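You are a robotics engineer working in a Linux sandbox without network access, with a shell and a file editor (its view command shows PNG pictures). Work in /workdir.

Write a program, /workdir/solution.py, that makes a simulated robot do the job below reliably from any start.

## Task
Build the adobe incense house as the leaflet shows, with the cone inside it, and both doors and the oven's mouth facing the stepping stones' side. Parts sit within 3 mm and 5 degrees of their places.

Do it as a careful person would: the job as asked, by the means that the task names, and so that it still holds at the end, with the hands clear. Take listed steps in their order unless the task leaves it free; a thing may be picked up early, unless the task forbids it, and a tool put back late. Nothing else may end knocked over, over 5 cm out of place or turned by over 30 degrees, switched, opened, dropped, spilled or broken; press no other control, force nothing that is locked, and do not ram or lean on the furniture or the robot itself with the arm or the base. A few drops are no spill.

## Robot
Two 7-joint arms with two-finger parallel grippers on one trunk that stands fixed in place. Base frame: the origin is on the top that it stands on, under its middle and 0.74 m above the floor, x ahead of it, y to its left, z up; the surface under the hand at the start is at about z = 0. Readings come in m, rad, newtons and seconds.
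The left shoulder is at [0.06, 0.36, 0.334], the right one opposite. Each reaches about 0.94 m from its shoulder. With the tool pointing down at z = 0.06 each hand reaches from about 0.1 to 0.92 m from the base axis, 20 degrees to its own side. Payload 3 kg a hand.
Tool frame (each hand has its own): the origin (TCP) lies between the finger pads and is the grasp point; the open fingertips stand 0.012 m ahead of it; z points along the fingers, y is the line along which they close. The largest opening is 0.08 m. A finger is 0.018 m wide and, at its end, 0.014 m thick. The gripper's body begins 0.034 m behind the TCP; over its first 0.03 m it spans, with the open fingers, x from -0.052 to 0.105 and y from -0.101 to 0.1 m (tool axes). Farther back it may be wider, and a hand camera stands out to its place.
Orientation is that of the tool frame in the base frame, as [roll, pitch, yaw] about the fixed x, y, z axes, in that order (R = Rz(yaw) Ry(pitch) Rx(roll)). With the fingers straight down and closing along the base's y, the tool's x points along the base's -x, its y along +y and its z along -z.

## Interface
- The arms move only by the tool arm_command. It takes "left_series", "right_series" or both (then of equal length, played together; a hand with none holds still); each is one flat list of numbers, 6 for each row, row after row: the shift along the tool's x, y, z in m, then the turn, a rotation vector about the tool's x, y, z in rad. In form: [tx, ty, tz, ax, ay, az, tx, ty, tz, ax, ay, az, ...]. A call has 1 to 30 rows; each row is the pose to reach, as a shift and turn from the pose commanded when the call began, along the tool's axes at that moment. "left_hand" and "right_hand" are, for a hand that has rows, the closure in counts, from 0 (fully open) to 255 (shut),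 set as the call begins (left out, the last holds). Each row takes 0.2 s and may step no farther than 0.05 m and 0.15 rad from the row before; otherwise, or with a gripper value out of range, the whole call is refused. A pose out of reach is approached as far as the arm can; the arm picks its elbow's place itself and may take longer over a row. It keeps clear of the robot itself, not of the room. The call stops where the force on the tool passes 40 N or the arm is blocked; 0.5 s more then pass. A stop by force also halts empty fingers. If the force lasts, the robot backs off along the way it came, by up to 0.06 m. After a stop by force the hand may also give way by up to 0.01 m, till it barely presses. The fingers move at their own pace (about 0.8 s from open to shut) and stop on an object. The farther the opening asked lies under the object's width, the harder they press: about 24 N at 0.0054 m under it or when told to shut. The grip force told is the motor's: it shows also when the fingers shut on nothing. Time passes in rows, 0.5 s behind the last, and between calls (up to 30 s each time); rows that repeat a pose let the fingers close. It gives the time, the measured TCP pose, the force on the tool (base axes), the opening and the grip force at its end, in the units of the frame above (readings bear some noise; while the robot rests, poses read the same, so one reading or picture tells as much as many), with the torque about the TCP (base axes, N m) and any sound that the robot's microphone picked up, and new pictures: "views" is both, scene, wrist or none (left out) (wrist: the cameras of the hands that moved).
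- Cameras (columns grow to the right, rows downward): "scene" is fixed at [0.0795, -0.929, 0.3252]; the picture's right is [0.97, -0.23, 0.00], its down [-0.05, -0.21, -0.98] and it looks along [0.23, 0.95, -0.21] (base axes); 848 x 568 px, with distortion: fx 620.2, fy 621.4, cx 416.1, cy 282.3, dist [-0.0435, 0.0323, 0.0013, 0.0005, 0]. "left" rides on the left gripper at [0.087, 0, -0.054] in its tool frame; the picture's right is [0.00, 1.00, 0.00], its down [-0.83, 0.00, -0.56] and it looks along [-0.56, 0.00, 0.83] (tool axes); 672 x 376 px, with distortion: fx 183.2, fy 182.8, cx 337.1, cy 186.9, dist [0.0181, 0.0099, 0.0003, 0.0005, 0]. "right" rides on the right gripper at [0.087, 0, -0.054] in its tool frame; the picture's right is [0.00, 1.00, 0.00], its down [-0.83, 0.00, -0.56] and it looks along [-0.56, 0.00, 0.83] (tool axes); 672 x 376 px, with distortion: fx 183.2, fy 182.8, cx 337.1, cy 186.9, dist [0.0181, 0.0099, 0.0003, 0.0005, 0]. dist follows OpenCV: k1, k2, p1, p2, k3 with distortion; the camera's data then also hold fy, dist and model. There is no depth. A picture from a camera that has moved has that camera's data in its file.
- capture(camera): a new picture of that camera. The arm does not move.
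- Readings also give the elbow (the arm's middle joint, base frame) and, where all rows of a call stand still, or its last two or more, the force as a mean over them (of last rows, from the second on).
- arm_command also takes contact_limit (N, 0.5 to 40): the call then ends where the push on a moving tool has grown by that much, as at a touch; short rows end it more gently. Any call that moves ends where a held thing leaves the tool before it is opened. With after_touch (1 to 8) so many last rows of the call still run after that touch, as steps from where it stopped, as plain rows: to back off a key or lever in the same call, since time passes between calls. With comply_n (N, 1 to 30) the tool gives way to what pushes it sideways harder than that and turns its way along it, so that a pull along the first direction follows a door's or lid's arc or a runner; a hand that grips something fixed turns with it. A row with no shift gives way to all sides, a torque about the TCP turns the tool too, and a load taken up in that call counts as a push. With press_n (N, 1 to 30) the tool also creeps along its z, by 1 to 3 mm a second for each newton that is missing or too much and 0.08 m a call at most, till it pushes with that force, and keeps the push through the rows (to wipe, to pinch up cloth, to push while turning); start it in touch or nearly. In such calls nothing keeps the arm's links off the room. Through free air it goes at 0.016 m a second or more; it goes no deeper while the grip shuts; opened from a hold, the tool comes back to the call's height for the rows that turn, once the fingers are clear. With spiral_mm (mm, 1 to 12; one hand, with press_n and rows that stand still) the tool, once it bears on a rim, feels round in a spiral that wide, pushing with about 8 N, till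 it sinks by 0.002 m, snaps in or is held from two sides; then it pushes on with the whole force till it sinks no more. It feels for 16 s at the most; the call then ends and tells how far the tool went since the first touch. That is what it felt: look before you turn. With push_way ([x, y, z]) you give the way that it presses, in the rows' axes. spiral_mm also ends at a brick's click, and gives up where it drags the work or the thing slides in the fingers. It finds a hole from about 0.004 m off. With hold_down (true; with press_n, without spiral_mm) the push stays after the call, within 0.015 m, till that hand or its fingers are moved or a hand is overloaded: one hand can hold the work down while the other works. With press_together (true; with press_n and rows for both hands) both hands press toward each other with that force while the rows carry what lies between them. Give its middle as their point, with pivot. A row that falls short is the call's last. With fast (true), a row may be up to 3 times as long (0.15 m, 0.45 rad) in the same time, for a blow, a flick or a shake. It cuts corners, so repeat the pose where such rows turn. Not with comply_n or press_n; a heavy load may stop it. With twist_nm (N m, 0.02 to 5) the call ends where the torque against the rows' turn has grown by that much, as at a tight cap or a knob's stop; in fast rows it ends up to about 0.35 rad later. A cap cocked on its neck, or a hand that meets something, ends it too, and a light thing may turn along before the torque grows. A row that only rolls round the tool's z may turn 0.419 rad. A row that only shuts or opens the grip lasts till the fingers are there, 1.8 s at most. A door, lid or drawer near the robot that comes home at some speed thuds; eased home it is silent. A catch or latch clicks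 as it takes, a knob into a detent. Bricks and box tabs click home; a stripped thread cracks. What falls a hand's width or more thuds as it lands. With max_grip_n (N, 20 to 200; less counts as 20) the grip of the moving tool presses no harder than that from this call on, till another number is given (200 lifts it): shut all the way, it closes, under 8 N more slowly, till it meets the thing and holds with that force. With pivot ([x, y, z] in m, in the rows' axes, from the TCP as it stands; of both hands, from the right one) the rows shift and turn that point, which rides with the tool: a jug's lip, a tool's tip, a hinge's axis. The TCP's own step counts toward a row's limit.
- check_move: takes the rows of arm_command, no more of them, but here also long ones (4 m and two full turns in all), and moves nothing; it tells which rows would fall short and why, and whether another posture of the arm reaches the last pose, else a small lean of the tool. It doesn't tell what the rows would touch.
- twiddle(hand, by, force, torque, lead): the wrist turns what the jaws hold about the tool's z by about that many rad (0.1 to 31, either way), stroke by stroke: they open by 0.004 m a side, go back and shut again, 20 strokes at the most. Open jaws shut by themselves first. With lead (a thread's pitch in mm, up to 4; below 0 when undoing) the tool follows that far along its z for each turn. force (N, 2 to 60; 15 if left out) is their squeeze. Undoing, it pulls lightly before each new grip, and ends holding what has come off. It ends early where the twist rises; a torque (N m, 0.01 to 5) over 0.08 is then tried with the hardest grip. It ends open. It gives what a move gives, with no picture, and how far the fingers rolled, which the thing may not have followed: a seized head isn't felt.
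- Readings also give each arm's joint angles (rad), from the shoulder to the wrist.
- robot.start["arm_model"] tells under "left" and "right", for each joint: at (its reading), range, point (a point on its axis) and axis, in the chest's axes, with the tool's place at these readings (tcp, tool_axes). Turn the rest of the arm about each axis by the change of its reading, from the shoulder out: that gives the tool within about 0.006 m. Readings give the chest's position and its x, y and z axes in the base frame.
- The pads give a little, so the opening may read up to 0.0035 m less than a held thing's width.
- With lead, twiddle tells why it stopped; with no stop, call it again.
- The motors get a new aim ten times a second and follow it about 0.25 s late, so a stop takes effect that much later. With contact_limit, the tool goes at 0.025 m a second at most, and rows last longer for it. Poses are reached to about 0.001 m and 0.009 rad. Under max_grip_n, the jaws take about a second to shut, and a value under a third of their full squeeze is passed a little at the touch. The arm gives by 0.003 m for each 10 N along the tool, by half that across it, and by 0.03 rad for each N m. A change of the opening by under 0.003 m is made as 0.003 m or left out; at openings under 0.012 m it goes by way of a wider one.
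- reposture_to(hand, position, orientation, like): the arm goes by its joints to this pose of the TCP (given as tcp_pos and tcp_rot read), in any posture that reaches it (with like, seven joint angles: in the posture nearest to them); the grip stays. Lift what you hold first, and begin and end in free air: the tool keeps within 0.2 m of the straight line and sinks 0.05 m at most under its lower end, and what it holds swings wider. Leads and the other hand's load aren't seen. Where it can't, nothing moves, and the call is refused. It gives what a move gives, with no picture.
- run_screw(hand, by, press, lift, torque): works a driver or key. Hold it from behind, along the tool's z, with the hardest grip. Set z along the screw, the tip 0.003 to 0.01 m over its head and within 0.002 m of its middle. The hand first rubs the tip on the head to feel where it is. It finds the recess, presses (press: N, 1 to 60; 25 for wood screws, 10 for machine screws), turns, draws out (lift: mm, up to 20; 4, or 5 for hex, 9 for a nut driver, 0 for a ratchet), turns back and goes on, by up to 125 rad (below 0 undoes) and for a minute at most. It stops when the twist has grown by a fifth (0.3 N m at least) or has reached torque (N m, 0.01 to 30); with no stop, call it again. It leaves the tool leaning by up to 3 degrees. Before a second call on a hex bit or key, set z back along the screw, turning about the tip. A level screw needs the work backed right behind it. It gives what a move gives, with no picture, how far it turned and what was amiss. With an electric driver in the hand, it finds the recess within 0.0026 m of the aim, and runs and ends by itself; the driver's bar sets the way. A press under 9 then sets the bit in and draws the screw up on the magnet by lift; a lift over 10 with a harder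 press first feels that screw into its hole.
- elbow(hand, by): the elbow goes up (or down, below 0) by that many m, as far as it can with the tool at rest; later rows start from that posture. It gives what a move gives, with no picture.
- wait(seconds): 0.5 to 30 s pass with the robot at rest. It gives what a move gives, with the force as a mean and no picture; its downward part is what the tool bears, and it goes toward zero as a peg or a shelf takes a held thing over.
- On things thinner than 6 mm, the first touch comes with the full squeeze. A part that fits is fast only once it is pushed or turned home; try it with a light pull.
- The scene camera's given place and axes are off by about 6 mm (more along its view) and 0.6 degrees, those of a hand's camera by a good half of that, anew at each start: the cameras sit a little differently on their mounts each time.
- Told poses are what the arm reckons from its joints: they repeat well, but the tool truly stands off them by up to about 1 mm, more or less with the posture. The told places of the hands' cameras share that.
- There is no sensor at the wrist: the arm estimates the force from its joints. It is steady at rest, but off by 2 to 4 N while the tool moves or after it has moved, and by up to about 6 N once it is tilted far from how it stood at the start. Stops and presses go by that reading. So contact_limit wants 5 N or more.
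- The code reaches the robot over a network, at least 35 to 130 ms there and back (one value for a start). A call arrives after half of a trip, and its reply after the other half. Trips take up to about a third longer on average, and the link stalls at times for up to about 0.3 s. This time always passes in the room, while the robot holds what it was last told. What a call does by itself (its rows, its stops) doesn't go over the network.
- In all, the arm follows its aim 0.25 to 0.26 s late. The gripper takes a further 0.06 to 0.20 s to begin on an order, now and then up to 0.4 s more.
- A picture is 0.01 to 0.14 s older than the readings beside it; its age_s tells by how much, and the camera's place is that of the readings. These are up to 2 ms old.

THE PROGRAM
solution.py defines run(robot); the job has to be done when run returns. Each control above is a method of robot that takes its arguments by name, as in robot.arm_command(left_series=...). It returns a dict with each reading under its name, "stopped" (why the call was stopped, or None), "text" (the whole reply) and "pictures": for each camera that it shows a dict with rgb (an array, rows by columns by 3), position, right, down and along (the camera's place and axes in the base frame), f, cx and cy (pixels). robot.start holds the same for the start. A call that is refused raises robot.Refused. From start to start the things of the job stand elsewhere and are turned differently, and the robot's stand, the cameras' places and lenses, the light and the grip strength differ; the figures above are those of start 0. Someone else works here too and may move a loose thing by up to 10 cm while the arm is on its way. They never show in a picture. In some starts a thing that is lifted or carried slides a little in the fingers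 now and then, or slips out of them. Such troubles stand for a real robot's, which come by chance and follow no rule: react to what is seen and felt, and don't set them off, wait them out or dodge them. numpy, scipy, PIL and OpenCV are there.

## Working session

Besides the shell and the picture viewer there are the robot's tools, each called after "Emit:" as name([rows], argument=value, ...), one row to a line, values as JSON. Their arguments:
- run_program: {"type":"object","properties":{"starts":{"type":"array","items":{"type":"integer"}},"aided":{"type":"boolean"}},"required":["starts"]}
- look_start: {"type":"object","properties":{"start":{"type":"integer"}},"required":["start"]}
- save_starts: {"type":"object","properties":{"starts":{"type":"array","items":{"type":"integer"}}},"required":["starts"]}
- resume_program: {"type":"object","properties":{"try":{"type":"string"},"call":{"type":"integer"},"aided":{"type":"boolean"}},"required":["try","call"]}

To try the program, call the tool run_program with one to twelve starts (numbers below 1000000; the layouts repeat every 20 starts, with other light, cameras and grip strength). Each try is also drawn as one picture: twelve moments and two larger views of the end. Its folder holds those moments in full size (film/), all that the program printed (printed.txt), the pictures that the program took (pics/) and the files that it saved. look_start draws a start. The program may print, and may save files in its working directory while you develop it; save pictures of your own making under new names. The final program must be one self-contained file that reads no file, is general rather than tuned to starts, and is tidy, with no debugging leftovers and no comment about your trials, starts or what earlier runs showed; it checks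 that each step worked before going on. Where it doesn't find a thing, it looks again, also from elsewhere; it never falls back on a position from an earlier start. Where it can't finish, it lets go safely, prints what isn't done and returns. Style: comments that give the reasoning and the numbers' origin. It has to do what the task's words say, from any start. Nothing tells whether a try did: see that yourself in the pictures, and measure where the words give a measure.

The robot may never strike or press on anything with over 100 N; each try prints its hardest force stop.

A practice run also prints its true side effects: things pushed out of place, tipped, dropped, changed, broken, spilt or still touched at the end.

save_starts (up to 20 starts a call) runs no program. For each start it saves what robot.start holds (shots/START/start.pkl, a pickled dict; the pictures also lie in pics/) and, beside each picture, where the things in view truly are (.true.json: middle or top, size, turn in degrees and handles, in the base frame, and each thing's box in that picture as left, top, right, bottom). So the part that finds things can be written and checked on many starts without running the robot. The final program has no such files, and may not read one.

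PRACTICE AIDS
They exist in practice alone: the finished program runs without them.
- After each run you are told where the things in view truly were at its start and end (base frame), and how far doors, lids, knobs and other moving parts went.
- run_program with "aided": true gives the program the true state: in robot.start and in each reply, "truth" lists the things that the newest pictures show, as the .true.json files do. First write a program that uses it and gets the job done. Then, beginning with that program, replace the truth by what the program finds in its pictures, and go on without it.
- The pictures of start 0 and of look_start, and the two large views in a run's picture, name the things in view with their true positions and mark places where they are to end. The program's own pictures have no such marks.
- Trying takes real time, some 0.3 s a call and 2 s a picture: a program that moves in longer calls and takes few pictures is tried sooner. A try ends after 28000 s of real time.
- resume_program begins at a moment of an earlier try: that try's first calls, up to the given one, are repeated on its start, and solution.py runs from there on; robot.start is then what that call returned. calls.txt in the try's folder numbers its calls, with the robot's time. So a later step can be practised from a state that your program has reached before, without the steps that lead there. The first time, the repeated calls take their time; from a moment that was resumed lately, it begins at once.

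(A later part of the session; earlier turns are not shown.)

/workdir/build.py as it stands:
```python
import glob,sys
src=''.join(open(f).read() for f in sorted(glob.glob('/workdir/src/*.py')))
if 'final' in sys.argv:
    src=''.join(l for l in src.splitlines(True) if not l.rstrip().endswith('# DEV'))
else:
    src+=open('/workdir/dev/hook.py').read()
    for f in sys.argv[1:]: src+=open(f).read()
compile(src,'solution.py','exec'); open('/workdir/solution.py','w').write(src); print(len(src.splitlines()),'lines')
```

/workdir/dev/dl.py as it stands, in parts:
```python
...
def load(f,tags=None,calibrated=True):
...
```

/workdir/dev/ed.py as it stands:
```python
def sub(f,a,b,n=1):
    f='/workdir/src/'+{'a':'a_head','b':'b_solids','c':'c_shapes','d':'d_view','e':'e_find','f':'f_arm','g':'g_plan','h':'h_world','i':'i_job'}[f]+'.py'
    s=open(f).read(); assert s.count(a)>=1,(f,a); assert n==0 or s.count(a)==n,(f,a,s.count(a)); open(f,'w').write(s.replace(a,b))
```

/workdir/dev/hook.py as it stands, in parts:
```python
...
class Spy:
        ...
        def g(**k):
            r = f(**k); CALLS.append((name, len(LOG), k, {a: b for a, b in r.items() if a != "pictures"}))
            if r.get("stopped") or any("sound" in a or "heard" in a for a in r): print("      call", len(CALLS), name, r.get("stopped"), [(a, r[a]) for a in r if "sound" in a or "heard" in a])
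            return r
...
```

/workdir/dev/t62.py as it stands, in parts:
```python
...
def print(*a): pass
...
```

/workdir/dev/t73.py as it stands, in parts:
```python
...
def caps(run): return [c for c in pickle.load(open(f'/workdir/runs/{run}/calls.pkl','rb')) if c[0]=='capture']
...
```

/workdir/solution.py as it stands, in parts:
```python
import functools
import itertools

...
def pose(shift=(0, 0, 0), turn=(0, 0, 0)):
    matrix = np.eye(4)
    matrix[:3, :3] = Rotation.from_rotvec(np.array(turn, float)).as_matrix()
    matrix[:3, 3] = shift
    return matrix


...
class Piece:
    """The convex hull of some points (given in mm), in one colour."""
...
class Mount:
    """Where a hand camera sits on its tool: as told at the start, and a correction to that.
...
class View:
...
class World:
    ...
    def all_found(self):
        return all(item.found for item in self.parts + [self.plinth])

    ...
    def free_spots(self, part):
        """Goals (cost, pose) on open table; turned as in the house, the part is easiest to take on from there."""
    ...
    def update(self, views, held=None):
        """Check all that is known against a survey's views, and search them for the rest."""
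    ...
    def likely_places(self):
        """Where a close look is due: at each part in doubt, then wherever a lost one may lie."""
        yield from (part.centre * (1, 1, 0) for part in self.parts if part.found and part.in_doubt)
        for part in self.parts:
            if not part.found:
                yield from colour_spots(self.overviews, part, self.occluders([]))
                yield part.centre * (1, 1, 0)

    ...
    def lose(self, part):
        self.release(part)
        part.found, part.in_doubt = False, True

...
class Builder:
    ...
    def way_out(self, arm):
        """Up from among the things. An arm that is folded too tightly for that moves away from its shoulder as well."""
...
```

```bash
cd /workdir && sed -n 334p solution.py; grep -n "\.grey\|\.sigma" solution.py; cat src/d_view.py
```

```text
                  Piece([(x, y * s, z) for s in (-1, 1) for x, y, z in ((0, 74, 0), (-130, 95, 0), (-130, 50, 90), (0, 55, 110))], "robot")])
432:        self.grey = grey
634:        freedom.seen, freedom.support, freedom.sigma = seen, matched / max(seen, 1), sigma
# ----------------------------------------------------------------------------
# Pictures, and fitting shapes to their edges
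# ----------------------------------------------------------------------------

TONE_AXES = np.array([[1, 0, -1], [-0.5, 1, -0.5], [1 / 3, 1 / 3, 1 / 3]], np.float32)
# The range of warmth, greenness and brightness that each material shows, in light and shade.
COLOURS = {
    "table": ((-0.15, 0.06), (-0.05, 0.05), (-0.9, 0.5)),
    "shaded table": ((-0.2, 0.2), (-0.06, 0.06), (-1.2, 0.5)),
    "cream": ((0.055, 0.26), (-0.04, 0.06), (-0.8, 2.0)),
    "sand": ((0.24, 0.57), (0.012, 0.12), (-0.7, 1.2)),
    "adobe": ((0.54, 1.15), (0.005, 0.13), (-1.3, 0.5)),
    "tile": ((0.72, 1.45), (-0.17, -0.022), (-1.5, 0.3)),
    "timber": ((0.32, 1.0), (-0.06, 0.055), (-1.6, -0.2)),
    "char": ((0.1, 0.85), (-0.18, 0.03), (-3.5, -0.62)),
    "soot": ((-0.5, 1.0), (-0.4, 0.3), (-4.0, -1.0)),
    "bore": ((-0.1, 0.2), (-0.08, 0.1), (-3.5, -0.22)),
    "blue": ((-2.2, -0.4), (-0.25, 0.13), (-2.2, 0.4)),
    "teal": ((-2.0, -0.05), (0.14, 0.9), (-1.8, 0.3)),
    "green": ((-0.1, 0.55), (0.18, 1.2), (-1.8, 0.3)),
}


def membership(colour, tones):
    """How well tones fit a material: 1 well inside its ranges, a half on their borders."""
    share = 1.0
    for axis, (bounds, softness) in enumerate(zip(COLOURS[colour], (0.025, 0.025, 0.15))):
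        for bound, sign in zip(bounds, (1, -1)):
            share = share * np.clip(0.5 + sign * (tones[..., axis] - bound) / (softness + 0.15 * abs(bound)), 0, 1)
    return share


def tool_pose(reply, hand):
    return pose(reply[hand + "_tcp_pos"], Rotation.from_euler("xyz", reply[hand + "_tcp_rot"]).as_rotvec())


class Mount:
    """Where a hand camera sits on its tool: as told at the start, and a correction to that.

    Camera poses are reckoned from the tool's reading, so that what is seen and what is
    commanded share one and the same error of the arm."""

    def __init__(self, start, hand):
        picture = start["pictures"][hand]
        axes = np.c_[picture["right"], picture["down"], picture["along"]]
        self.told = inverse(tool_pose(start, hand)) @ pose(picture["position"], Rotation.from_matrix(axes).as_rotvec())
        self.error = np.eye(4)


class View:
    def __init__(self, reply, hand, mount):
        picture = reply["pictures"][hand]
        self.hand, self.mount = hand, mount
        self.rgb = picture["rgb"]
        self.focal = np.array([picture["f"], picture.get("fy", picture["f"])])
        self.middle = np.array([picture["cx"], picture["cy"]])
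        self.distortion = np.array(picture.get("dist", np.zeros(5)), float)
        self.tool = tool_pose(reply, hand)
        self.opening = reply[hand + "_grip_width"]
        self.tones = self.measure_tones()

    def measure_tones(self):
        """Warmth, greenness and brightness of each pixel, as logarithms against the table's grey.

        This takes out the camera's colour cast and exposure. The table is the coolest
        large surface in the room."""
        smooth = cv2.GaussianBlur(self.rgb.astype(np.float32), (0, 0), 0.8)
        pixels = np.mgrid[4:smooth.shape[1]:8, 4:smooth.shape[0]:8].reshape(2, -1).T
        rays = self.rays(pixels)
        spots = self.eye + rays * (self.eye[2] / np.maximum(-rays[:, 2:], 1e-3))
        chosen = (spots[:, 0] > -0.1) & (spots[:, 0] < 0.7) & (np.abs(spots[:, 1]) < 0.6)
        chosen &= cast(BODY + hand_things(self.tool, self.opening), self.eye, rays)[1] < 0
        colours = smooth[pixels[:, 1], pixels[:, 0]][chosen if chosen.sum() > 50 else slice(None)] + 1
        warmth = np.log(colours[:, 0] / colours[:, 2])
        grey = np.median(colours[warmth > -0.5] if (warmth > -0.5).any() else colours, axis=0)
        centre = np.percentile(np.maximum(warmth, -0.3), 12)
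        for _ in range(3):
            near = np.abs(warmth - centre) < 0.035
            if near.any():
                centre, grey = np.median(warmth[near]), np.median(colours[near], axis=0)
        self.grey = grey
        return np.log(smooth / grey + 0.05).astype(np.float32) @ TONE_AXES.T

    @property
    def camera(self):
        return self.tool @ self.mount.told @ self.mount.error

    @property
    def eye(self):
        return self.camera[:3, 3]

    def project(self, points):
        """Pixels of base-frame points; far outside the picture for those behind the camera."""
        local = apply(inverse(self.camera), points)
        flat = np.clip(local[..., :2] / np.maximum(local[..., 2:], 1e-4), -4, 4)
        flat[local[..., 2] < 0.005] = 4
        x, y = flat[..., 0], flat[..., 1]
        k1, k2, p1, p2, k3 = self.distortion
        r2 = np.minimum(x * x + y * y, 5.0)
        radial = 1 + r2 * (k1 + r2 * (k2 + r2 * k3))
        bent = np.stack([x * radial + 2 * p1 * x * y + p2 * (r2 + 2 * x * x),
                         y * radial + p1 * (r2 + 2 * y * y) + 2 * p2 * x * y], -1)
        return bent * self.focal + self.middle

    def rays(self, pixels):
        flat = (np.asarray(pixels, float).reshape(-1, 1, 2) - self.middle) / self.focal
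        flat = cv2.undistortPoints(flat, np.eye(3), self.distortion).reshape(-1, 2)
        return unit(np.c_[flat, np.ones(len(flat))]) @ self.camera[:3, :3].T

    def inside(self, pixels, margin=0):
        size = np.array(self.rgb.shape[1::-1])
        return ((pixels >= margin) & (pixels <= size - 1 - margin)).all(-1)


def sample(image, pixels):
    """Bilinear values of an image at an array of pixels, zero outside it."""
    flat = pixels.reshape(-1, 2).astype(np.float32)
    count = len(flat)
    flat = np.resize(flat, (count // 1024 + 1, 1024, 2))
    values = cv2.remap(image, flat, None, cv2.INTER_LINEAR).reshape(-1, *image.shape[2:])
    return values[:count].reshape(pixels.shape[:-1] + image.shape[2:])


def visible_outline(view, thing, others, spacing=3.0):
    """Points about `spacing` pixels apart on those edges of a thing that the view shows.

    Gives the points, a direction along the edge and one away from the material (all in the
    thing's frame) and the material's colour."""
    eye = apply(inverse(thing.at), view.eye)
    pixel = 1 / view.focal[0]
    found = []
    for number, item in enumerate(thing.shape.pieces + thing.shape.marks):
        start, end, outward = item.outline(eye)
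        if not len(start):
            continue
        middle = (start + end) / 2 - eye
        length = np.linalg.norm(np.cross(end - start, unit(middle)), axis=1) / np.linalg.norm(middle, axis=1)
        total = np.r_[0, np.cumsum(length / pixel)]
        stations = np.arange(spacing / 2, total[-1], spacing)
        edge = np.searchsorted(total, stations) - 1
        share = (stations - total[edge]) / (total[edge + 1] - total[edge])
        found.append((start[edge] + share[:, None] * (end - start)[edge], unit(end - start)[edge], outward[edge],
                      np.full(len(edge), item.colour, object), np.full(len(edge), isinstance(item, Mark)),
                      np.full(len(edge), number)))
    if not found:
        return [np.zeros((0, 3))] * 3 + [np.zeros(0, object), np.zeros(0, bool), np.zeros(0, int)]
    found = [np.concatenate(column) for column in zip(*found)]
    found = [column[view.inside(view.project(apply(thing.at, found[0])), 4)] for column in found]
    points, _, outward, _, is_mark, _ = found
    distance = np.linalg.norm(points - eye, axis=1)
    scene = [thing] + others + BODY + hand_things(view.tool, view.opening)
    keep = np.ones(len(points), bool)
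    for offset in (-2.0, 1.0, 3.0):
        rays = unit(apply(thing.at, points + outward * (offset * pixel * distance)[:, None]) - view.eye)
        depth, index, _ = cast(scene, view.eye, rays)
        if offset < 0:
            keep &= (index == 0) & (~is_mark | (depth > distance - 5 * MM))
        else:
            # Beside an outline there has to be background, not more of the same thing.
            keep &= np.where(index == 0, is_mark | (depth > distance + 15 * MM), depth > distance - 2 * MM)
    return [column[keep] for column in found]


# Brightness, and two colour differences that count 2.5 times as much: shadows change
# brightness alone, the edge of a part nearly always changes colour too.
EDGE_AXES = np.array([[1 / 3, 1 / 3, 1 / 3], [1.25, -1.25, 0], [0.625, 0.625, -1.25]], np.float32)


def measure_edges(view, thing, outline, reach):
    """Look across each outline point, `reach` pixels either way, for the likeliest edge."""
    points, along, outward, colours, is_mark, _ = outline
    pixels = view.project(apply(thing.at, points))
    tangent = unit(view.project(apply(thing.at, points + along * 1e-4)) - pixels)
    normal = tangent[:, ::-1] * (1, -1)
    normal *= np.sign((normal * (view.project(apply(thing.at, points + outward * 1e-4)) - pixels)).sum(1))[:, None]
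    steps = np.arange(-reach - 3, reach + 3.1, 0.5)
    line = pixels[:, None] + normal[:, None] * steps[:, None]
    image = view.rgb.astype(np.float32)
    profile = sum(sample(image, line + tangent[:, None] * side) for side in (-1, 0, 1)) / 3
    change = (profile[:, 4:] - profile[:, :-4]) @ EDGE_AXES.T
    steps, line = steps[2:-2], line[:, 2:-2]
    slope = np.linalg.norm(change, axis=2)
    strength = slope / (ndimage.uniform_filter1d(profile.mean(2), 9, axis=1)[:, 2:-2] + 30)
    score = np.minimum(strength, 0.25) * np.exp(-0.5 * (steps / reach) ** 2)
    score *= view.inside(line, 2) & (strength > 0.04) & (np.abs(steps) <= reach)
    score *= (slope >= np.roll(slope, 1, 1)) & (slope > np.roll(slope, -1, 1))
    score[is_mark] *= change[is_mark, :, 0] + 0.3 * change[is_mark, :, 1] < 0
    for colour in set(colours) & set(COLOURS):
        own = colours == colour
        score[own] *= 0.25 + membership(colour, sample(view.tones, line[own] - 2 * normal[own, None]))
    score[colours == "pad"] *= change[colours == "pad", :, 0] > 12
    best = np.clip(score.argmax(1), 1, len(steps) - 2)
    rows = np.arange(len(best))
    before, peak, after = (slope[rows, best + k] for k in (-1, 0, 1))
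    offset = steps[best] + 0.25 * (after - before) / np.maximum(2 * peak - before - after, 1e-6)
    weight = np.minimum(strength[rows, best] / 0.15, 1) * (score[rows, best] > 0)
    return normal, pixels + normal * np.where(weight > 0, offset, 0)[:, None], weight


class Freedom:
    """Things that may move together, about the axes of a frame, by about the given spreads."""

    def __init__(self, things, frame, shifts, turns):
        self.things, self.frame = list(things), frame.copy()
        self.spread = np.r_[shifts, turns].astype(float) + 1e-7
        self.total = np.zeros(6)

    def move(self, step):
        change = self.frame @ pose(step[:3], step[3:]) @ inverse(self.frame)
        self.frame = change @ self.frame
        for thing in self.things:
            thing.at = change @ thing.at
        self.total += step


def pad_outline(view):
    """Points on the four clean edges of each dark finger pad, in the tool frame."""
    tip, heel, far_heel = PAD_CORNERS * MM + (0, view.opening / 2, 0)
    inward = np.array([0, -6 * MM, 0])
    edges = [(tip + inward, tip, (0, 0, 1)), (tip, heel, (0, 1, 0)),
             (heel, far_heel, (0, 1, 0)), (far_heel, far_heel + inward, (0, 0, -1))]
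    columns = [], [], []
    for (start, end, outward), side in itertools.product(np.array(edges), (1, -1)):
        for share in np.linspace(0.2, 0.8, 8):
            for column, value in zip(columns, (start + share * (end - start), unit(end - start), outward)):
                column.append(value * (1, side, 1))
    count = len(columns[0])
    return [np.array(column) for column in columns] + [np.full(count, "pad", object), np.zeros(count, bool), np.zeros(count, int)]


def fit(views, freedoms, others=(), reaches=(8, 4, 2.5, 2), mount_spread=None):
    """Move the things till their outlines lie on the pictures' edges (robust Gauss-Newton).

    With mount_spread the camera's mount is solved for too, tied to the tool by the finger pads.
    Each freedom is left with `seen` (outline points in view), `support` (the share of them
    that lie on an edge) and `sigma` (how well each of its axes is fixed)."""
    things = [thing for freedom in freedoms for thing in freedom.things]
    calibrating = mount_spread is not None
    spread = np.concatenate([f.spread for f in freedoms] + [mount_spread] * calibrating)
    total = np.concatenate([f.total for f in freedoms] + [np.zeros(6)] * calibrating)
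    for reach in reaches:
        batches = []
        for view in views:
            outlines = [(number, thing, visible_outline(view, thing, [t for t in things + list(others) if t is not thing]))
                        for number, freedom in enumerate(freedoms) for thing in freedom.things]
            if calibrating:
                outlines.append((None, Thing("pads", None, view.tool), pad_outline(view)))
            batches += [(view, number, thing, outline[0], *measure_edges(view, thing, outline, reach))
                        for number, thing, outline in outlines if len(outline[0])]
        for softness in (1.0, 0.5, 0.3, 0.3):
            normal_matrix, pull = np.diag(spread ** -2.0), -total / spread ** 2
            tally = np.zeros((len(freedoms), 2))
            for view, number, thing, points, normal, target, weight in batches:
                world, camera = apply(thing.at, points), view.camera
                miss = ((target - view.project(world)) * normal).sum(1)
                local = apply(inverse(camera), world)
                scaled = normal * view.focal / local[:, 2:]
                gradient = np.c_[scaled, -(scaled * local[:, :2]).sum(1) / local[:, 2]]
                rows = np.zeros((len(points), len(spread) // 6, 6))
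                if number is not None:
                    frame = freedoms[number].frame
                    own = gradient @ camera[:3, :3].T @ frame[:3, :3]
                    rows[:, number] = np.c_[own, np.cross(apply(inverse(frame), world), own)]
                    tally[number] += len(points), ((weight > 0) & (np.abs(miss) < 1.3)).sum()
                if calibrating:
                    rows[:, -1] = -np.c_[gradient, np.cross(local, gradient)]
                rows = rows.reshape(len(points), -1)
                # Neighbouring points err together, so each counts as good to one pixel only.
                trust = weight / (1 + (miss / max(reach * softness, 0.6)) ** 2) ** 2
                # Blur and glare make a whole outline look up to 0.6 pixels fatter or thinner, which
                # must not be taken for a change of distance.
                lever, inertia = rows.T @ trust, trust.sum() + 0.6 ** -2
                normal_matrix += (rows.T * trust) @ rows - np.outer(lever, lever) / inertia
                pull += rows.T @ (trust * miss) - lever * (trust @ miss) / inertia
            step = np.linalg.solve(normal_matrix, pull)
            total += step
            for freedom, own_step in zip(freedoms, step.reshape(-1, 6)):
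                freedom.move(own_step)
            if calibrating:
                views[0].mount.error = views[0].mount.error @ pose(step[-6:-3], step[-3:])
    sigmas = np.sqrt(np.diag(np.linalg.inv(normal_matrix))).reshape(-1, 6)
    for freedom, (seen, matched), sigma in zip(freedoms, tally, sigmas):
        freedom.seen, freedom.support, freedom.sigma = seen, matched / max(seen, 1), sigma
```

```bash
cd /workdir && export OMP_NUM_THREADS=1 && python3 - <<'E'
exec(open('/workdir/dev/ed.py').read())
sub('d','        self.grey = grey\n','')
sub('d','''    sigmas = np.sqrt(np.diag(np.linalg.inv(normal_matrix))).reshape(-1, 6)
    for freedom, (seen, matched), sigma in zip(freedoms, tally, sigmas):
        freedom.seen, freedom.support, freedom.sigma = seen, matched / max(seen, 1), sigma
''','''    for freedom, (seen, matched) in zip(freedoms, tally):
        freedom.seen, freedom.support = seen, matched / max(seen, 1)
''')
sub('d','''    Each freedom is left with `seen` (outline points in view), `support` (the share of them
    that lie on an edge) and `sigma` (how well each of its axes is fixed)."""''','''    Each freedom is left with `seen` (outline points in view) and `support` (the share of them
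    that lie on an edge)."""''')
sub('d','''    thing's frame) and the material's colour."""''','''    thing's frame), the material's colour, whether the edge is a mark's, and its piece's number."""''')
sub('c','''                  Piece([(x, y * s, z) for s in (-1, 1) for x, y, z in ((0, 74, 0), (-130, 95, 0), (-130, 50, 90), (0, 55, 110))], "robot")])''','''                  Piece([(x, y * side, z) for side in (-1, 1)
                         for x, y, z in ((0, 74, 0), (-130, 95, 0), (-130, 50, 90), (0, 55, 110))], "robot")])''')
sub('a','import functools\n','''"""Builds the adobe incense house.

The hands' cameras survey the table, and a model of each thing is found by its colours and then
fitted to the pictures' edges. For each step of the leaflet an arm, a grasp and a route are chosen
that keep clear of all else. The part is measured again before it is gripped, followed in the fingers,
lowered into its seat by sight and touch, and checked there. Whatever does not go as planned ends in a
new survey; parts that have fallen are found and stood up, and those that sit badly are set in anew.
"""
import functools
''')
E
python3 build.py final && cp -r src dev/src_v8 && cat > dev/t75.py <<'E'
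# the final build on recorded views: survey, loss, search, free spots, plans, way out
import pickle,glob,time,cv2
exec(open('/workdir/solution.py').read())
V,R,M=pickle.load(open('/workdir/runs/028_start156/rec.pkl','rb')); C=pickle.load(open('/workdir/runs/028_start156/calls.pkl','rb')); caps=[c for c in C if c[0]=='capture']
MM_={}
for h,(a,b) in M.items(): m=Mount.__new__(Mount); m.told,m.error=a,b; MM_[h]=m
def view(n):
    h,r=V[n]; r=dict(r); p=dict(r['pictures'][h]); p['rgb']=cv2.imdecode(p['rgb'],1); r['pictures']={h:p}; return View(r,h,MM_[h])
class Rb:
    class Refused(Exception): pass
    n=0
    start=pickle.load(open('/workdir/shots/16/start.pkl','rb'))
    def check_move(s,**k): s.n+=1; return {'left hand would fall short':''} if s.n==1 else {}
b=Builder(Rb()); w=b.world; t0=time.time(); w.update([view(n) for n in range(18)]); print(w.all_found(),time.time()-t0)
print([x.round(3).tolist() for x in b.way_out(b.arms[0])])
k=max(k for k,x in enumerate(R) if caps[x[1]][1]<750); T=list(R[k][2])
for it in w.items:
    m=[t for t in T if t[0]==it.name]
    if m: it.at=m[0][1].copy(); T=[t for t in T if t is not m[0]]; it.base=next((x for x in w.items if x.name==m[0][2]),None)
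c=[p for p in w.parts if p.name=='cactus'][0]; w.lose(c); n0=min(n for n,x in enumerate(caps) if x[1]>=753)
w.update([view(n) for n in range(n0,n0+12)]); print(c.found,c.centre,[p.round(3) for p in itertools.islice(w.likely_places(),3)],time.time()-t0)
c.at=pose((0.42,0.02,0.012),(np.pi/2,0,0)); print([(round(g[0],1),g[1][:2,3].round(2).tolist()) for g in w.free_spots(c)[::12]])
E
python3 dev/t75.py 2>&1 | sed 's/np.float64//g'
```

```text
2651 lines
True 48.25436782836914
[[0.59, 0.347, 0.261, 0.0, 0.0, 0.001], [0.59, 0.347, 0.281, 0.0, 0.0, 0.001]]
False [ 0.40996363 -0.04765222  0.03484391] [array([0.418, 0.004, 0.   ]), array([ 0.41 , -0.048,  0.   ]), array([0.541, 0.037, 0.   ])] 68.28525948524475
[((7.9), [0.26, 0.16]), ((7.7), [0.22, 0.22]), ((8.3), [0.42, -0.24]), ((8.7), [0.44, -0.14]), ((6.9), [0.26, 0.32]), ((10.8), [0.32, 0.12]), ((8.2), [0.3, 0.38]), ((10.1), [0.44, -0.04]), ((11.0), [0.4, 0.1])]
```

Emit:
run_program(starts=[200,201,202,203,204,205,206,207])

```text
start 200: the program ran to its end; ended at 1632 s after 922 calls; force stops 0; side effects: none; picture: runs/029_start200/film.png
truly, at the start (base frame, m): clay yard plinth middle [0.269, -0.019, 0.007], turned -92.0 degrees; door wall middle [0.305, 0.186, 0.042], turned -81.0 degrees; plain wall middle [0.348, 0.193, 0.042], turned -81.0 degrees; short wall middle [0.385, 0.236, 0.042], turned -81.0 degrees; short wall middle [0.397, 0.165, 0.042], turned -81.0 degrees; roof beam middle [0.235, -0.244, 0.019], turned 3.0 degrees; roof beam middle [0.237, -0.282, 0.019], turned 3.0 degrees; roof beam middle [0.239, -0.32, 0.019], turned 3.0 degrees; flat roof middle [0.502, -0.318, 0.011], turned -152.0 degrees; upper room middle [0.136, -0.136, 0.016], turned 35.0 degrees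; chimney pot middle [0.131, 0.103, 0.013], turned 37.0 degrees; incense holder middle [0.186, 0.329, 0.008], turned -169.0 degrees; incense cone middle [0.479, 0.198, 0.016], turned 120.0 degrees; dome oven middle [0.392, -0.131, 0.02], turned -114.0 degrees; clay cactus middle [0.411, 0.053, 0.034], turned 150.0 degrees; adobe house leaflet middle [0.581, -0.042, 0.133], turned -87.0 degrees
truly, at the end (base frame, m): clay yard plinth middle [0.269, -0.019, 0.007], turned -92.0 degrees; door wall middle [0.251, 0.017, 0.041], turned -92.0 degrees; plain wall middle [0.317, 0.015, 0.041], turned -92.0 degrees; short wall middle [0.286, 0.067, 0.041], turned -2.0 degrees; short wall middle [0.282, -0.035, 0.041], turned 178.0 degrees; roof beam middle [0.284, 0.043, 0.059], turned -2.0 degrees; roof beam middle [0.283, -0.009, 0.059], turned -1.0 degrees; roof beam middle [0.284, 0.016, 0.059], turned 178.0 degrees; flat roof middle [0.284, 0.017, 0.074], turned -92.0 degrees; upper room middle [0.285, 0.034, 0.087], turned -92.0 degrees; chimney pot middle [0.287, -0.011, 0.084], turned 36.0 degrees; dome oven middle [0.236, -0.084, 0.027], turned -92.0 degrees; clay cactus middle [0.3, -0.088, 0.041], turned -91.0 degrees; extruder leaflet middle [0.584, -0.675, 0.133], turned -90.0 degrees; candle middle [0.297, 0.711, 0.04], turned -90.0 degrees; candle middle [0.297, 0.659, 0.04], turned -90.0 degrees
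The house is built.

start 201: the program ran to its end; ended at 1581 s after 891 calls; force stops 0; side effects: none; picture: runs/029_start201/film.png
truly, at the start (base frame, m): clay yard plinth middle [0.277, 0.029, 0.007], turned 31.0 degrees; door wall middle [0.361, 0.235, 0.042], turned -90.0 degrees; plain wall middle [0.405, 0.235, 0.042], turned -90.0 degrees; short wall middle [0.449, 0.271, 0.042], turned -90.0 degrees; short wall middle [0.449, 0.199, 0.042], turned -90.0 degrees; roof beam middle [0.174, -0.15, 0.019], turned 30.0 degrees; roof beam middle [0.193, -0.182, 0.019], turned 30.0 degrees; roof beam middle [0.212, -0.215, 0.019], turned 30.0 degrees; flat roof middle [0.515, -0.305, 0.011], turned -92.0 degrees; upper room middle [0.417, 0.375, 0.016], turned 34.0 degrees; chimney pot middle [0.371, -0.157, 0.013], turned 161.0 degrees; incense holder middle [0.244, 0.258, 0.008], turned -85.0 degrees; incense cone middle [0.256, 0.187, 0.016], turned -19.0 degrees; dome oven middle [0.445, -0.168, 0.02], turned -54.0 degrees; clay cactus middle [0.312, -0.208, 0.034], turned 108.0 degrees; adobe house leaflet middle [0.639, 0.032, 0.133], turned -91.0 degrees
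truly, at the end (base frame, m): clay yard plinth middle [0.277, 0.029, 0.007], turned 31.0 degrees; door wall middle [0.256, -0.005, 0.041], turned 31.0 degrees; plain wall middle [0.221, 0.051, 0.041], turned -149.0 degrees; short wall middle [0.282, 0.049, 0.041], turned -58.0 degrees; short wall middle [0.195, -0.004, 0.041], turned -59.0 degrees; roof beam middle [0.215, 0.009, 0.059], turned 122.0 degrees; roof beam middle [0.238, 0.023, 0.059], turned 122.0 degrees; roof beam middle [0.261, 0.036, 0.059], turned -58.0 degrees; flat roof middle [0.239, 0.023, 0.074], turned 31.0 degrees; upper room middle [0.224, 0.013, 0.087], turned 31.0 degrees; chimney pot middle [0.259, 0.04, 0.084], turned 159.0 degrees; dome oven middle [0.349, 0.037, 0.027], turned 31.0 degrees; clay cactus middle [0.318, 0.094, 0.041], turned 30.0 degrees; extruder leaflet middle [0.634, -0.625, 0.133], turned -90.0 degrees; screw block middle [0.46, -0.795, 0.018], turned -90.0 degrees; drilled painting block middle [0.275, 0.735, 0.009], turned -90.0 degrees
Looking again: the chimney is no longer in its place.
The house is built.

start 202: the program ran to its end; ended at 2333 s after 1284 calls; force stops 0; side effects: none; picture: runs/029_start202/film.png
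truly, at the start (base frame, m): clay yard plinth middle [0.21, -0.13, 0.007], turned -92.0 degrees; door wall middle [0.276, 0.073, 0.042], turned -91.0 degrees; plain wall middle [0.32, 0.073, 0.042], turned -91.0 degrees; short wall middle [0.365, 0.109, 0.042], turned -91.0 degrees; short wall middle [0.364, 0.037, 0.042], turned -91.0 degrees; roof beam middle [0.249, -0.302, 0.019], turned -32.0 degrees; roof beam middle [0.228, -0.334, 0.019], turned -32.0 degrees; roof beam middle [0.208, -0.366, 0.019], turned -32.0 degrees; flat roof middle [0.359, -0.305, 0.011], turned -98.0 degrees; upper room middle [0.377, -0.07, 0.016], turned -6.0 degrees; chimney pot middle [0.356, -0.396, 0.013], turned 63.0 degrees; incense holder middle [0.174, 0.099, 0.008], turned -76.0 degrees; incense cone middle [0.11, -0.113, 0.016], turned 104.0 degrees; dome oven middle [0.073, -0.242, 0.02], turned 69.0 degrees; clay cactus middle [0.057, -0.13, 0.034], turned 120.0 degrees; adobe house leaflet middle [0.526, -0.23, 0.133], turned -87.0 degrees
truly, at the end (base frame, m): clay yard plinth middle [0.21, -0.13, 0.007], turned -92.0 degrees; door wall middle [0.192, -0.093, 0.041], turned -92.0 degrees; plain wall middle [0.258, -0.095, 0.041], turned -92.0 degrees; short wall middle [0.223, -0.145, 0.041], turned 178.0 degrees; short wall middle [0.227, -0.043, 0.041], turned 178.0 degrees; roof beam middle [0.226, -0.068, 0.059], turned -1.0 degrees; roof beam middle [0.223, -0.12, 0.059], turned 177.0 degrees; roof beam middle [0.225, -0.094, 0.059], turned -2.0 degrees; flat roof middle [0.225, -0.094, 0.074], turned -92.0 degrees; upper room middle [0.225, -0.076, 0.087], turned -92.0 degrees; chimney pot middle [0.228, -0.121, 0.084], turned 120.0 degrees; dome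 oven middle [0.439, 0.44, 0.02], turned -94.0 degrees; clay cactus middle [0.401, 0.261, 0.034], turned -122.0 degrees; extruder leaflet middle [0.534, -0.775, 0.133], turned -90.0 degrees; coil die middle [0.324, -0.61, 0.023], turned -90.0 degrees; extruder barrel middle [0.335, -0.52, 0.05], turned -90.0 degrees
Looking again: no arm can take the oven where it is.
Looking again: no arm can take the oven where it is.
Looking again: the hand met something on its way down to the oven.
Looking again: the hand met something on its way down to the oven.
Looking again: the hand met something on its way down to the oven.
Looking again: the hand met something on its way down to the oven.
Looking again: the hand met something on its way down to the oven.
Looking again: the hand met something on its way down to the oven.
Looking again: the hand met something on its way down to the oven.
Giving up: too many tries, the last ones at the dome oven.
Not done: dome oven, cactus.

start 203: the program ran to its end; ended at 1778 s after 1019 calls; force stops 0; side effects: none; picture: runs/029_start203/film.png
truly, at the start (base frame, m): clay yard plinth middle [0.214, -0.023, 0.007], turned 86.0 degrees; door wall middle [0.383, 0.113, 0.042], turned -118.0 degrees; plain wall middle [0.422, 0.093, 0.042], turned -118.0 degrees; short wall middle [0.477, 0.104, 0.042], turned -118.0 degrees; short wall middle [0.444, 0.04, 0.042], turned -118.0 degrees; roof beam middle [0.226, -0.22, 0.019], turned -2.0 degrees; roof beam middle [0.225, -0.258, 0.019], turned -2.0 degrees; roof beam middle [0.224, -0.296, 0.019], turned -2.0 degrees; flat roof middle [0.368, -0.269, 0.011], turned 122.0 degrees; upper room middle [0.356, -0.062, 0.016], turned 116.0 degrees; chimney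 pot middle [0.241, 0.176, 0.013], turned -112.0 degrees; incense cone middle [0.312, 0.276, 0.016], turned -41.0 degrees; dome oven middle [0.475, -0.065, 0.02], turned -42.0 degrees; clay cactus middle [0.406, -0.161, 0.034], turned 39.0 degrees; adobe house leaflet middle [0.635, -0.114, 0.133], turned -89.0 degrees; slotted drying block middle [0.422, 0.093, 0.008], turned -118.0 degrees
truly, at the end (base frame, m): clay yard plinth middle [0.214, -0.023, 0.007], turned 86.0 degrees; door wall middle [0.23, -0.06, 0.041], turned 86.0 degrees; plain wall middle [0.164, -0.055, 0.041], turned -94.0 degrees; short wall middle [0.201, -0.006, 0.041], turned 176.0 degrees; short wall middle [0.194, -0.108, 0.041], turned 176.0 degrees; roof beam middle [0.194, -0.084, 0.059], turned -4.0 degrees; roof beam middle [0.198, -0.031, 0.059], turned -4.0 degrees; roof beam middle [0.197, -0.057, 0.059], turned -4.0 degrees; flat roof middle [0.197, -0.057, 0.074], turned 86.0 degrees; upper room middle [0.195, -0.076, 0.087], turned 86.0 degrees; chimney pot middle [0.194, -0.029, 0.084], turned -117.0 degrees; incense holder middle [0.197, -0.057, 0.015], turned -128.0 degrees; dome oven middle [0.248, 0.042, 0.027], turned 85.0 degrees; clay cactus middle [0.184, 0.048, 0.041], turned 86.0 degrees; extruder leaflet middle [0.634, -0.725, 0.133], turned -90.0 degrees; candle middle [0.347, 0.661, 0.04], turned -90.0 degrees
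Looking again: the roof does not lie in the hand as it should.
Looking again: the roof is no longer in its place.
The house is built.

start 204: the program ran to its end; ended at 1654 s after 969 calls; force stops 0; side effects: none; picture: runs/029_start204/film.png
truly, at the start (base frame, m): clay yard plinth middle [0.2, 0.029, 0.007], turned -97.0 degrees; door wall middle [0.336, 0.168, 0.042], turned -88.0 degrees; plain wall middle [0.38, 0.169, 0.042], turned -88.0 degrees; short wall middle [0.423, 0.207, 0.042], turned -88.0 degrees; short wall middle [0.425, 0.135, 0.042], turned -88.0 degrees; roof beam middle [0.171, -0.177, 0.019], turned -16.0 degrees; roof beam middle [0.161, -0.213, 0.019], turned -16.0 degrees; roof beam middle [0.15, -0.25, 0.019], turned -16.0 degrees; flat roof middle [0.367, 0.016, 0.011], turned -31.0 degrees; upper room middle [0.176, 0.192, 0.016], turned -132.0 degrees; chimney pot middle [0.118, 0.187, 0.013], turned 157.0 degrees; incense holder middle [0.329, -0.069, 0.008], turned 160.0 degrees; incense cone middle [0.429, 0.348, 0.016], turned 47.0 degrees; dome oven middle [0.356, -0.271, 0.02], turned 92.0 degrees; clay cactus middle [0.344, -0.166, 0.034], turned -8.0 degrees; adobe house leaflet middle [0.589, -0.005, 0.133], turned -90.0 degrees
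truly, at the end (base frame, m): clay yard plinth middle [0.2, 0.029, 0.007], turned -97.0 degrees; door wall middle [0.184, 0.067, 0.041], turned -97.0 degrees; plain wall middle [0.25, 0.059, 0.041], turned -97.0 degrees; short wall middle [0.211, 0.012, 0.041], turned -7.0 degrees; short wall middle [0.223, 0.114, 0.041], turned -7.0 degrees; roof beam middle [0.221, 0.089, 0.059], turned -6.0 degrees; roof beam middle [0.214, 0.037, 0.059], turned -7.0 degrees; roof beam middle [0.217, 0.063, 0.059], turned -6.0 degrees; flat roof middle [0.217, 0.063, 0.074], turned -97.0 degrees; upper room middle [0.22, 0.082, 0.087], turned -97.0 degrees; chimney pot middle [0.219, 0.036, 0.084], turned 166.0 degrees; dome oven middle [0.162, -0.033, 0.027], turned -95.0 degrees; clay cactus middle [0.225, -0.043, 0.041], turned -97.0 degrees; extruder leaflet middle [0.584, -0.625, 0.133], turned -90.0 degrees; candle middle [0.297, 0.709, 0.04], turned -90.0 degrees; screw block middle [0.41, -0.795, 0.018], turned -90.0 degrees
Looking again: the right arm stopped: stopped in row 5 (right hand): the held thing left the tool; the commanded pose is now the measured one.
The room has slipped out of the fingers.
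The house is built.

start 205: the program ran to its end; ended at 2202 s after 1070 calls; force stops 0; side effects: pressed on wally- with the arm or base; picture: runs/029_start205/film.png
truly, at the start (base frame, m): clay yard plinth middle [0.294, -0.002, 0.007], turned -92.0 degrees; door wall middle [0.247, 0.264, 0.042], turned -86.0 degrees; plain wall middle [0.291, 0.268, 0.042], turned -86.0 degrees; short wall middle [0.332, 0.307, 0.042], turned -86.0 degrees; short wall middle [0.337, 0.235, 0.042], turned -86.0 degrees; roof beam middle [0.265, -0.145, 0.019], turned 2.0 degrees; roof beam middle [0.267, -0.183, 0.019], turned 2.0 degrees; roof beam middle [0.268, -0.221, 0.019], turned 2.0 degrees; flat roof middle [0.456, -0.204, 0.011], turned 101.0 degrees; upper room middle [0.407, 0.22, 0.016], turned -83.0 degrees; chimney pot middle [0.448, -0.032, 0.013], turned -1.0 degrees; incense holder middle [0.142, 0.111, 0.008], turned -7.0 degrees; incense cone middle [0.514, 0.291, 0.016], turned -75.0 degrees; dome oven middle [0.413, 0.039, 0.02], turned -19.0 degrees; clay cactus middle [0.319, -0.273, 0.034], turned 10.0 degrees; adobe house leaflet middle [0.632, -0.008, 0.133], turned -92.0 degrees
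truly, at the end (base frame, m): clay yard plinth middle [0.294, -0.002, 0.007], turned -92.0 degrees; door wall middle [0.277, 0.034, 0.041], turned -92.0 degrees; plain wall middle [0.241, -0.319, 0.005], turned -123.0 degrees; short wall middle [0.44, 0.32, 0.005], turned -153.0 degrees; short wall middle [0.441, 0.439, 0.005], turned -93.0 degrees; roof beam middle [0.265, -0.145, 0.019], turned 2.0 degrees; roof beam middle [0.267, -0.183, 0.019], turned 2.0 degrees; roof beam middle [0.268, -0.221, 0.019], turned 2.0 degrees; flat roof middle [0.456, -0.204, 0.011], turned 101.0 degrees; upper room middle [0.407, 0.22, 0.016], turned -83.0 degrees; chimney pot middle [0.448, -0.032, 0.013], turned -1.0 degrees; incense holder middle [0.31, 0.032, 0.015], turned -9.0 degrees; incense cone middle [0.309, 0.032, 0.031], turned -78.0 degrees; dome oven middle [0.413, 0.039, 0.02], turned -19.0 degrees; clay cactus middle [0.319, -0.273, 0.034], turned 10.0 degrees; candle middle [0.347, 0.709, 0.04], turned -90.0 degrees
Looking again: the right arm stopped: stopped in row 5 (right hand): the held thing left the tool; the commanded pose is now the measured one.
The plain wall has slipped out of the fingers.
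Looking again: the left arm fell short of its aim.
Looking again: there is no free spot for the plain wall.
Looking again: the left arm stopped: stopped in row 6 (left hand): the arm was blocked (hand on something outside); the commanded pose is now the measured one.
Looking again: the left arm stopped: stopped in row 6 (left hand): the arm was blocked (hand on something outside); the commanded pose is now the measured one.
Looking again: the left arm stopped: stopped in row 5 (left hand): the arm was blocked (hand on something outside); the commanded pose is now the measured one.
Looking again: the left arm stopped: stopped in row 6 (left hand): the arm was blocked (hand on something outside); the commanded pose is now the measured one.
Looking again: the left arm stopped: stopped in row 5 (left hand): the arm was blocked (hand on something outside); the commanded pose is now the measured one.
Giving up: too many tries, the last ones at the plain wall.
Not done: plain wall, left wall, right wall, left beam, right beam, middle beam, flat roof, upper room, chimney pot, dome oven, cactus.

start 206: the program ran to its end; ended at 1351 s after 814 calls; force stops 0; side effects: none; picture: runs/029_start206/film.png
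truly, at the start (base frame, m): clay yard plinth middle [0.318, 0.036, 0.007], turned -86.0 degrees; door wall middle [0.347, 0.234, 0.042], turned -86.0 degrees; plain wall middle [0.391, 0.237, 0.042], turned -86.0 degrees; short wall middle [0.433, 0.276, 0.042], turned -86.0 degrees; short wall middle [0.437, 0.204, 0.042], turned -86.0 degrees; roof beam middle [0.131, -0.159, 0.019], turned 36.0 degrees; roof beam middle [0.153, -0.19, 0.019], turned 36.0 degrees; roof beam middle [0.175, -0.221, 0.019], turned 36.0 degrees; flat roof middle [0.433, -0.206, 0.011], turned -171.0 degrees; upper room middle [0.201, 0.294, 0.016], turned -70.0 degrees; incense holder middle [0.442, 0.387, 0.008], turned 138.0 degrees; dome oven middle [0.438, 0.004, 0.02], turned -161.0 degrees; clay cactus middle [0.454, -0.136, 0.034], turned 150.0 degrees; adobe house leaflet middle [0.634, 0.02, 0.133], turned -90.0 degrees; slotted drying block middle [0.391, 0.237, 0.008], turned -86.0 degrees
truly, at the end (base frame, m): clay yard plinth middle [0.318, 0.036, 0.007], turned -86.0 degrees; door wall middle [0.296, 0.071, 0.041], turned -86.0 degrees; plain wall middle [0.362, 0.076, 0.041], turned -86.0 degrees; short wall middle [0.332, 0.022, 0.041], turned -175.0 degrees; short wall middle [0.325, 0.124, 0.041], turned -175.0 degrees; roof beam middle [0.326, 0.1, 0.059], turned 4.0 degrees; roof beam middle [0.324, 0.046, 0.059], turned 5.0 degrees; roof beam middle [0.319, 0.072, 0.059], turned 5.0 degrees; flat roof middle [0.328, 0.074, 0.074], turned -86.0 degrees; upper room middle [0.327, 0.092, 0.087], turned -86.0 degrees; chimney pot middle [0.335, 0.047, 0.084], turned -60.0 degrees; dome oven middle [0.293, -0.032, 0.027], turned -87.0 degrees; clay cactus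 middle [0.357, -0.03, 0.041], turned -85.0 degrees; candle middle [0.347, 0.709, 0.04], turned -90.0 degrees; candle middle [0.347, 0.761, 0.04], turned -90.0 degrees; extruder leaflet middle [0.634, -0.625, 0.133], turned -90.0 degrees
The house is built.

start 207: the program ran to its end; ended at 1314 s after 776 calls; force stops 1, the hardest at 40 N; side effects: none; picture: runs/029_start207/film.png
truly, at the start (base frame, m): clay yard plinth middle [0.207, -0.045, 0.007], turned -6.0 degrees; door wall middle [0.301, 0.184, 0.042], turned -68.0 degrees; plain wall middle [0.342, 0.2, 0.042], turned -68.0 degrees; short wall middle [0.369, 0.25, 0.042], turned -68.0 degrees; short wall middle [0.396, 0.184, 0.042], turned -68.0 degrees; roof beam middle [0.174, -0.17, 0.019], turned 0.0 degrees; roof beam middle [0.174, -0.208, 0.019], turned 0.0 degrees; roof beam middle [0.174, -0.246, 0.019], turned 0.0 degrees; flat roof middle [0.416, -0.327, 0.011], turned 75.0 degrees; upper room middle [0.422, -0.225, 0.016], turned -27.0 degrees; chimney pot middle [0.363, -0.063, 0.013], turned -46.0 degrees; incense holder middle [0.141, 0.079, 0.008], turned 27.0 degrees; incense cone middle [0.341, 0.056, 0.016], turned -175.0 degrees; dome oven middle [0.362, -0.146, 0.02], turned -168.0 degrees; clay cactus middle [0.392, 0.035, 0.034], turned -14.0 degrees; adobe house leaflet middle [0.634, -0.08, 0.133], turned -90.0 degrees
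truly, at the end (base frame, m): clay yard plinth middle [0.207, -0.045, 0.007], turned -6.0 degrees; door wall middle [0.169, -0.06, 0.041], turned -6.0 degrees; plain wall middle [0.176, 0.005, 0.041], turned -6.0 degrees; short wall middle [0.223, -0.032, 0.041], turned -95.0 degrees; short wall middle [0.122, -0.022, 0.041], turned -95.0 degrees; roof beam middle [0.146, -0.025, 0.059], turned -95.0 degrees; flat roof middle [0.172, -0.027, 0.074], turned -6.0 degrees; upper room middle [0.154, -0.026, 0.087], turned -6.0 degrees; dome oven middle [0.27, -0.081, 0.027], turned -6.0 degrees; clay cactus middle [0.278, -0.018, 0.041], turned -5.0 degrees; extruder leaflet middle [0.634, -0.725, 0.133], turned -90.0 degrees; coil die middle [0.424, -0.56, 0.023], turned -90.0 degrees; star die middle [0.36, -0.56, 0.023], turned -90.0 degrees; screw block middle [0.46, -0.895, 0.018], turned -90.0 degrees; drilled painting block middle [0.275, 0.635, 0.009], turned -90.0 degrees; die board middle [0.36, -0.56, 0.009], turned -90.0 degrees
The house is built.
```

```bash
cd /workdir; ls; ls runs | tail -15; wc -l src/*; for s in 202 205 206 207; do echo == $s; cat runs/029_start$s/printed.txt | head -60; done
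```

```text
build.py
dev
pics
runs
shots
solution.py
src
start0
tr.py
028_start151
028_start152
028_start153
028_start156
028_start157
028_start158
028_start159
029_start200
029_start201
029_start202
029_start203
029_start204
029_start205
029_start206
029_start207
    66 src/a_head.py
   157 src/b_solids.py
   137 src/c_shapes.py
   283 src/d_view.py
   363 src/e_find.py
   204 src/f_arm.py
   424 src/g_plan.py
   408 src/h_world.py
   646 src/i_job.py
  2688 total
== 202
Looking again: no arm can take the oven where it is.
Looking again: no arm can take the oven where it is.
Looking again: the hand met something on its way down to the oven.
Looking again: the hand met something on its way down to the oven.
Looking again: the hand met something on its way down to the oven.
Looking again: the hand met something on its way down to the oven.
Looking again: the hand met something on its way down to the oven.
Looking again: the hand met something on its way down to the oven.
Looking again: the hand met something on its way down to the oven.
Giving up: too many tries, the last ones at the dome oven.
Not done: dome oven, cactus.
== 205
Looking again: the right arm stopped: stopped in row 5 (right hand): the held thing left the tool; the commanded pose is now the measured one.
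The plain wall has slipped out of the fingers.
Looking again: the left arm fell short of its aim.
Looking again: there is no free spot for the plain wall.
Looking again: the left arm stopped: stopped in row 6 (left hand): the arm was blocked (hand on something outside); the commanded pose is now the measured one.
Looking again: the left arm stopped: stopped in row 6 (left hand): the arm was blocked (hand on something outside); the commanded pose is now the measured one.
Looking again: the left arm stopped: stopped in row 5 (left hand): the arm was blocked (hand on something outside); the commanded pose is now the measured one.
Looking again: the left arm stopped: stopped in row 6 (left hand): the arm was blocked (hand on something outside); the commanded pose is now the measured one.
Looking again: the left arm stopped: stopped in row 5 (left hand): the arm was blocked (hand on something outside); the commanded pose is now the measured one.
Giving up: too many tries, the last ones at the plain wall.
Not done: plain wall, left wall, right wall, left beam, right beam, middle beam, flat roof, upper room, chimney pot, dome oven, cactus.
== 206
The house is built.
== 207
The house is built.
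```

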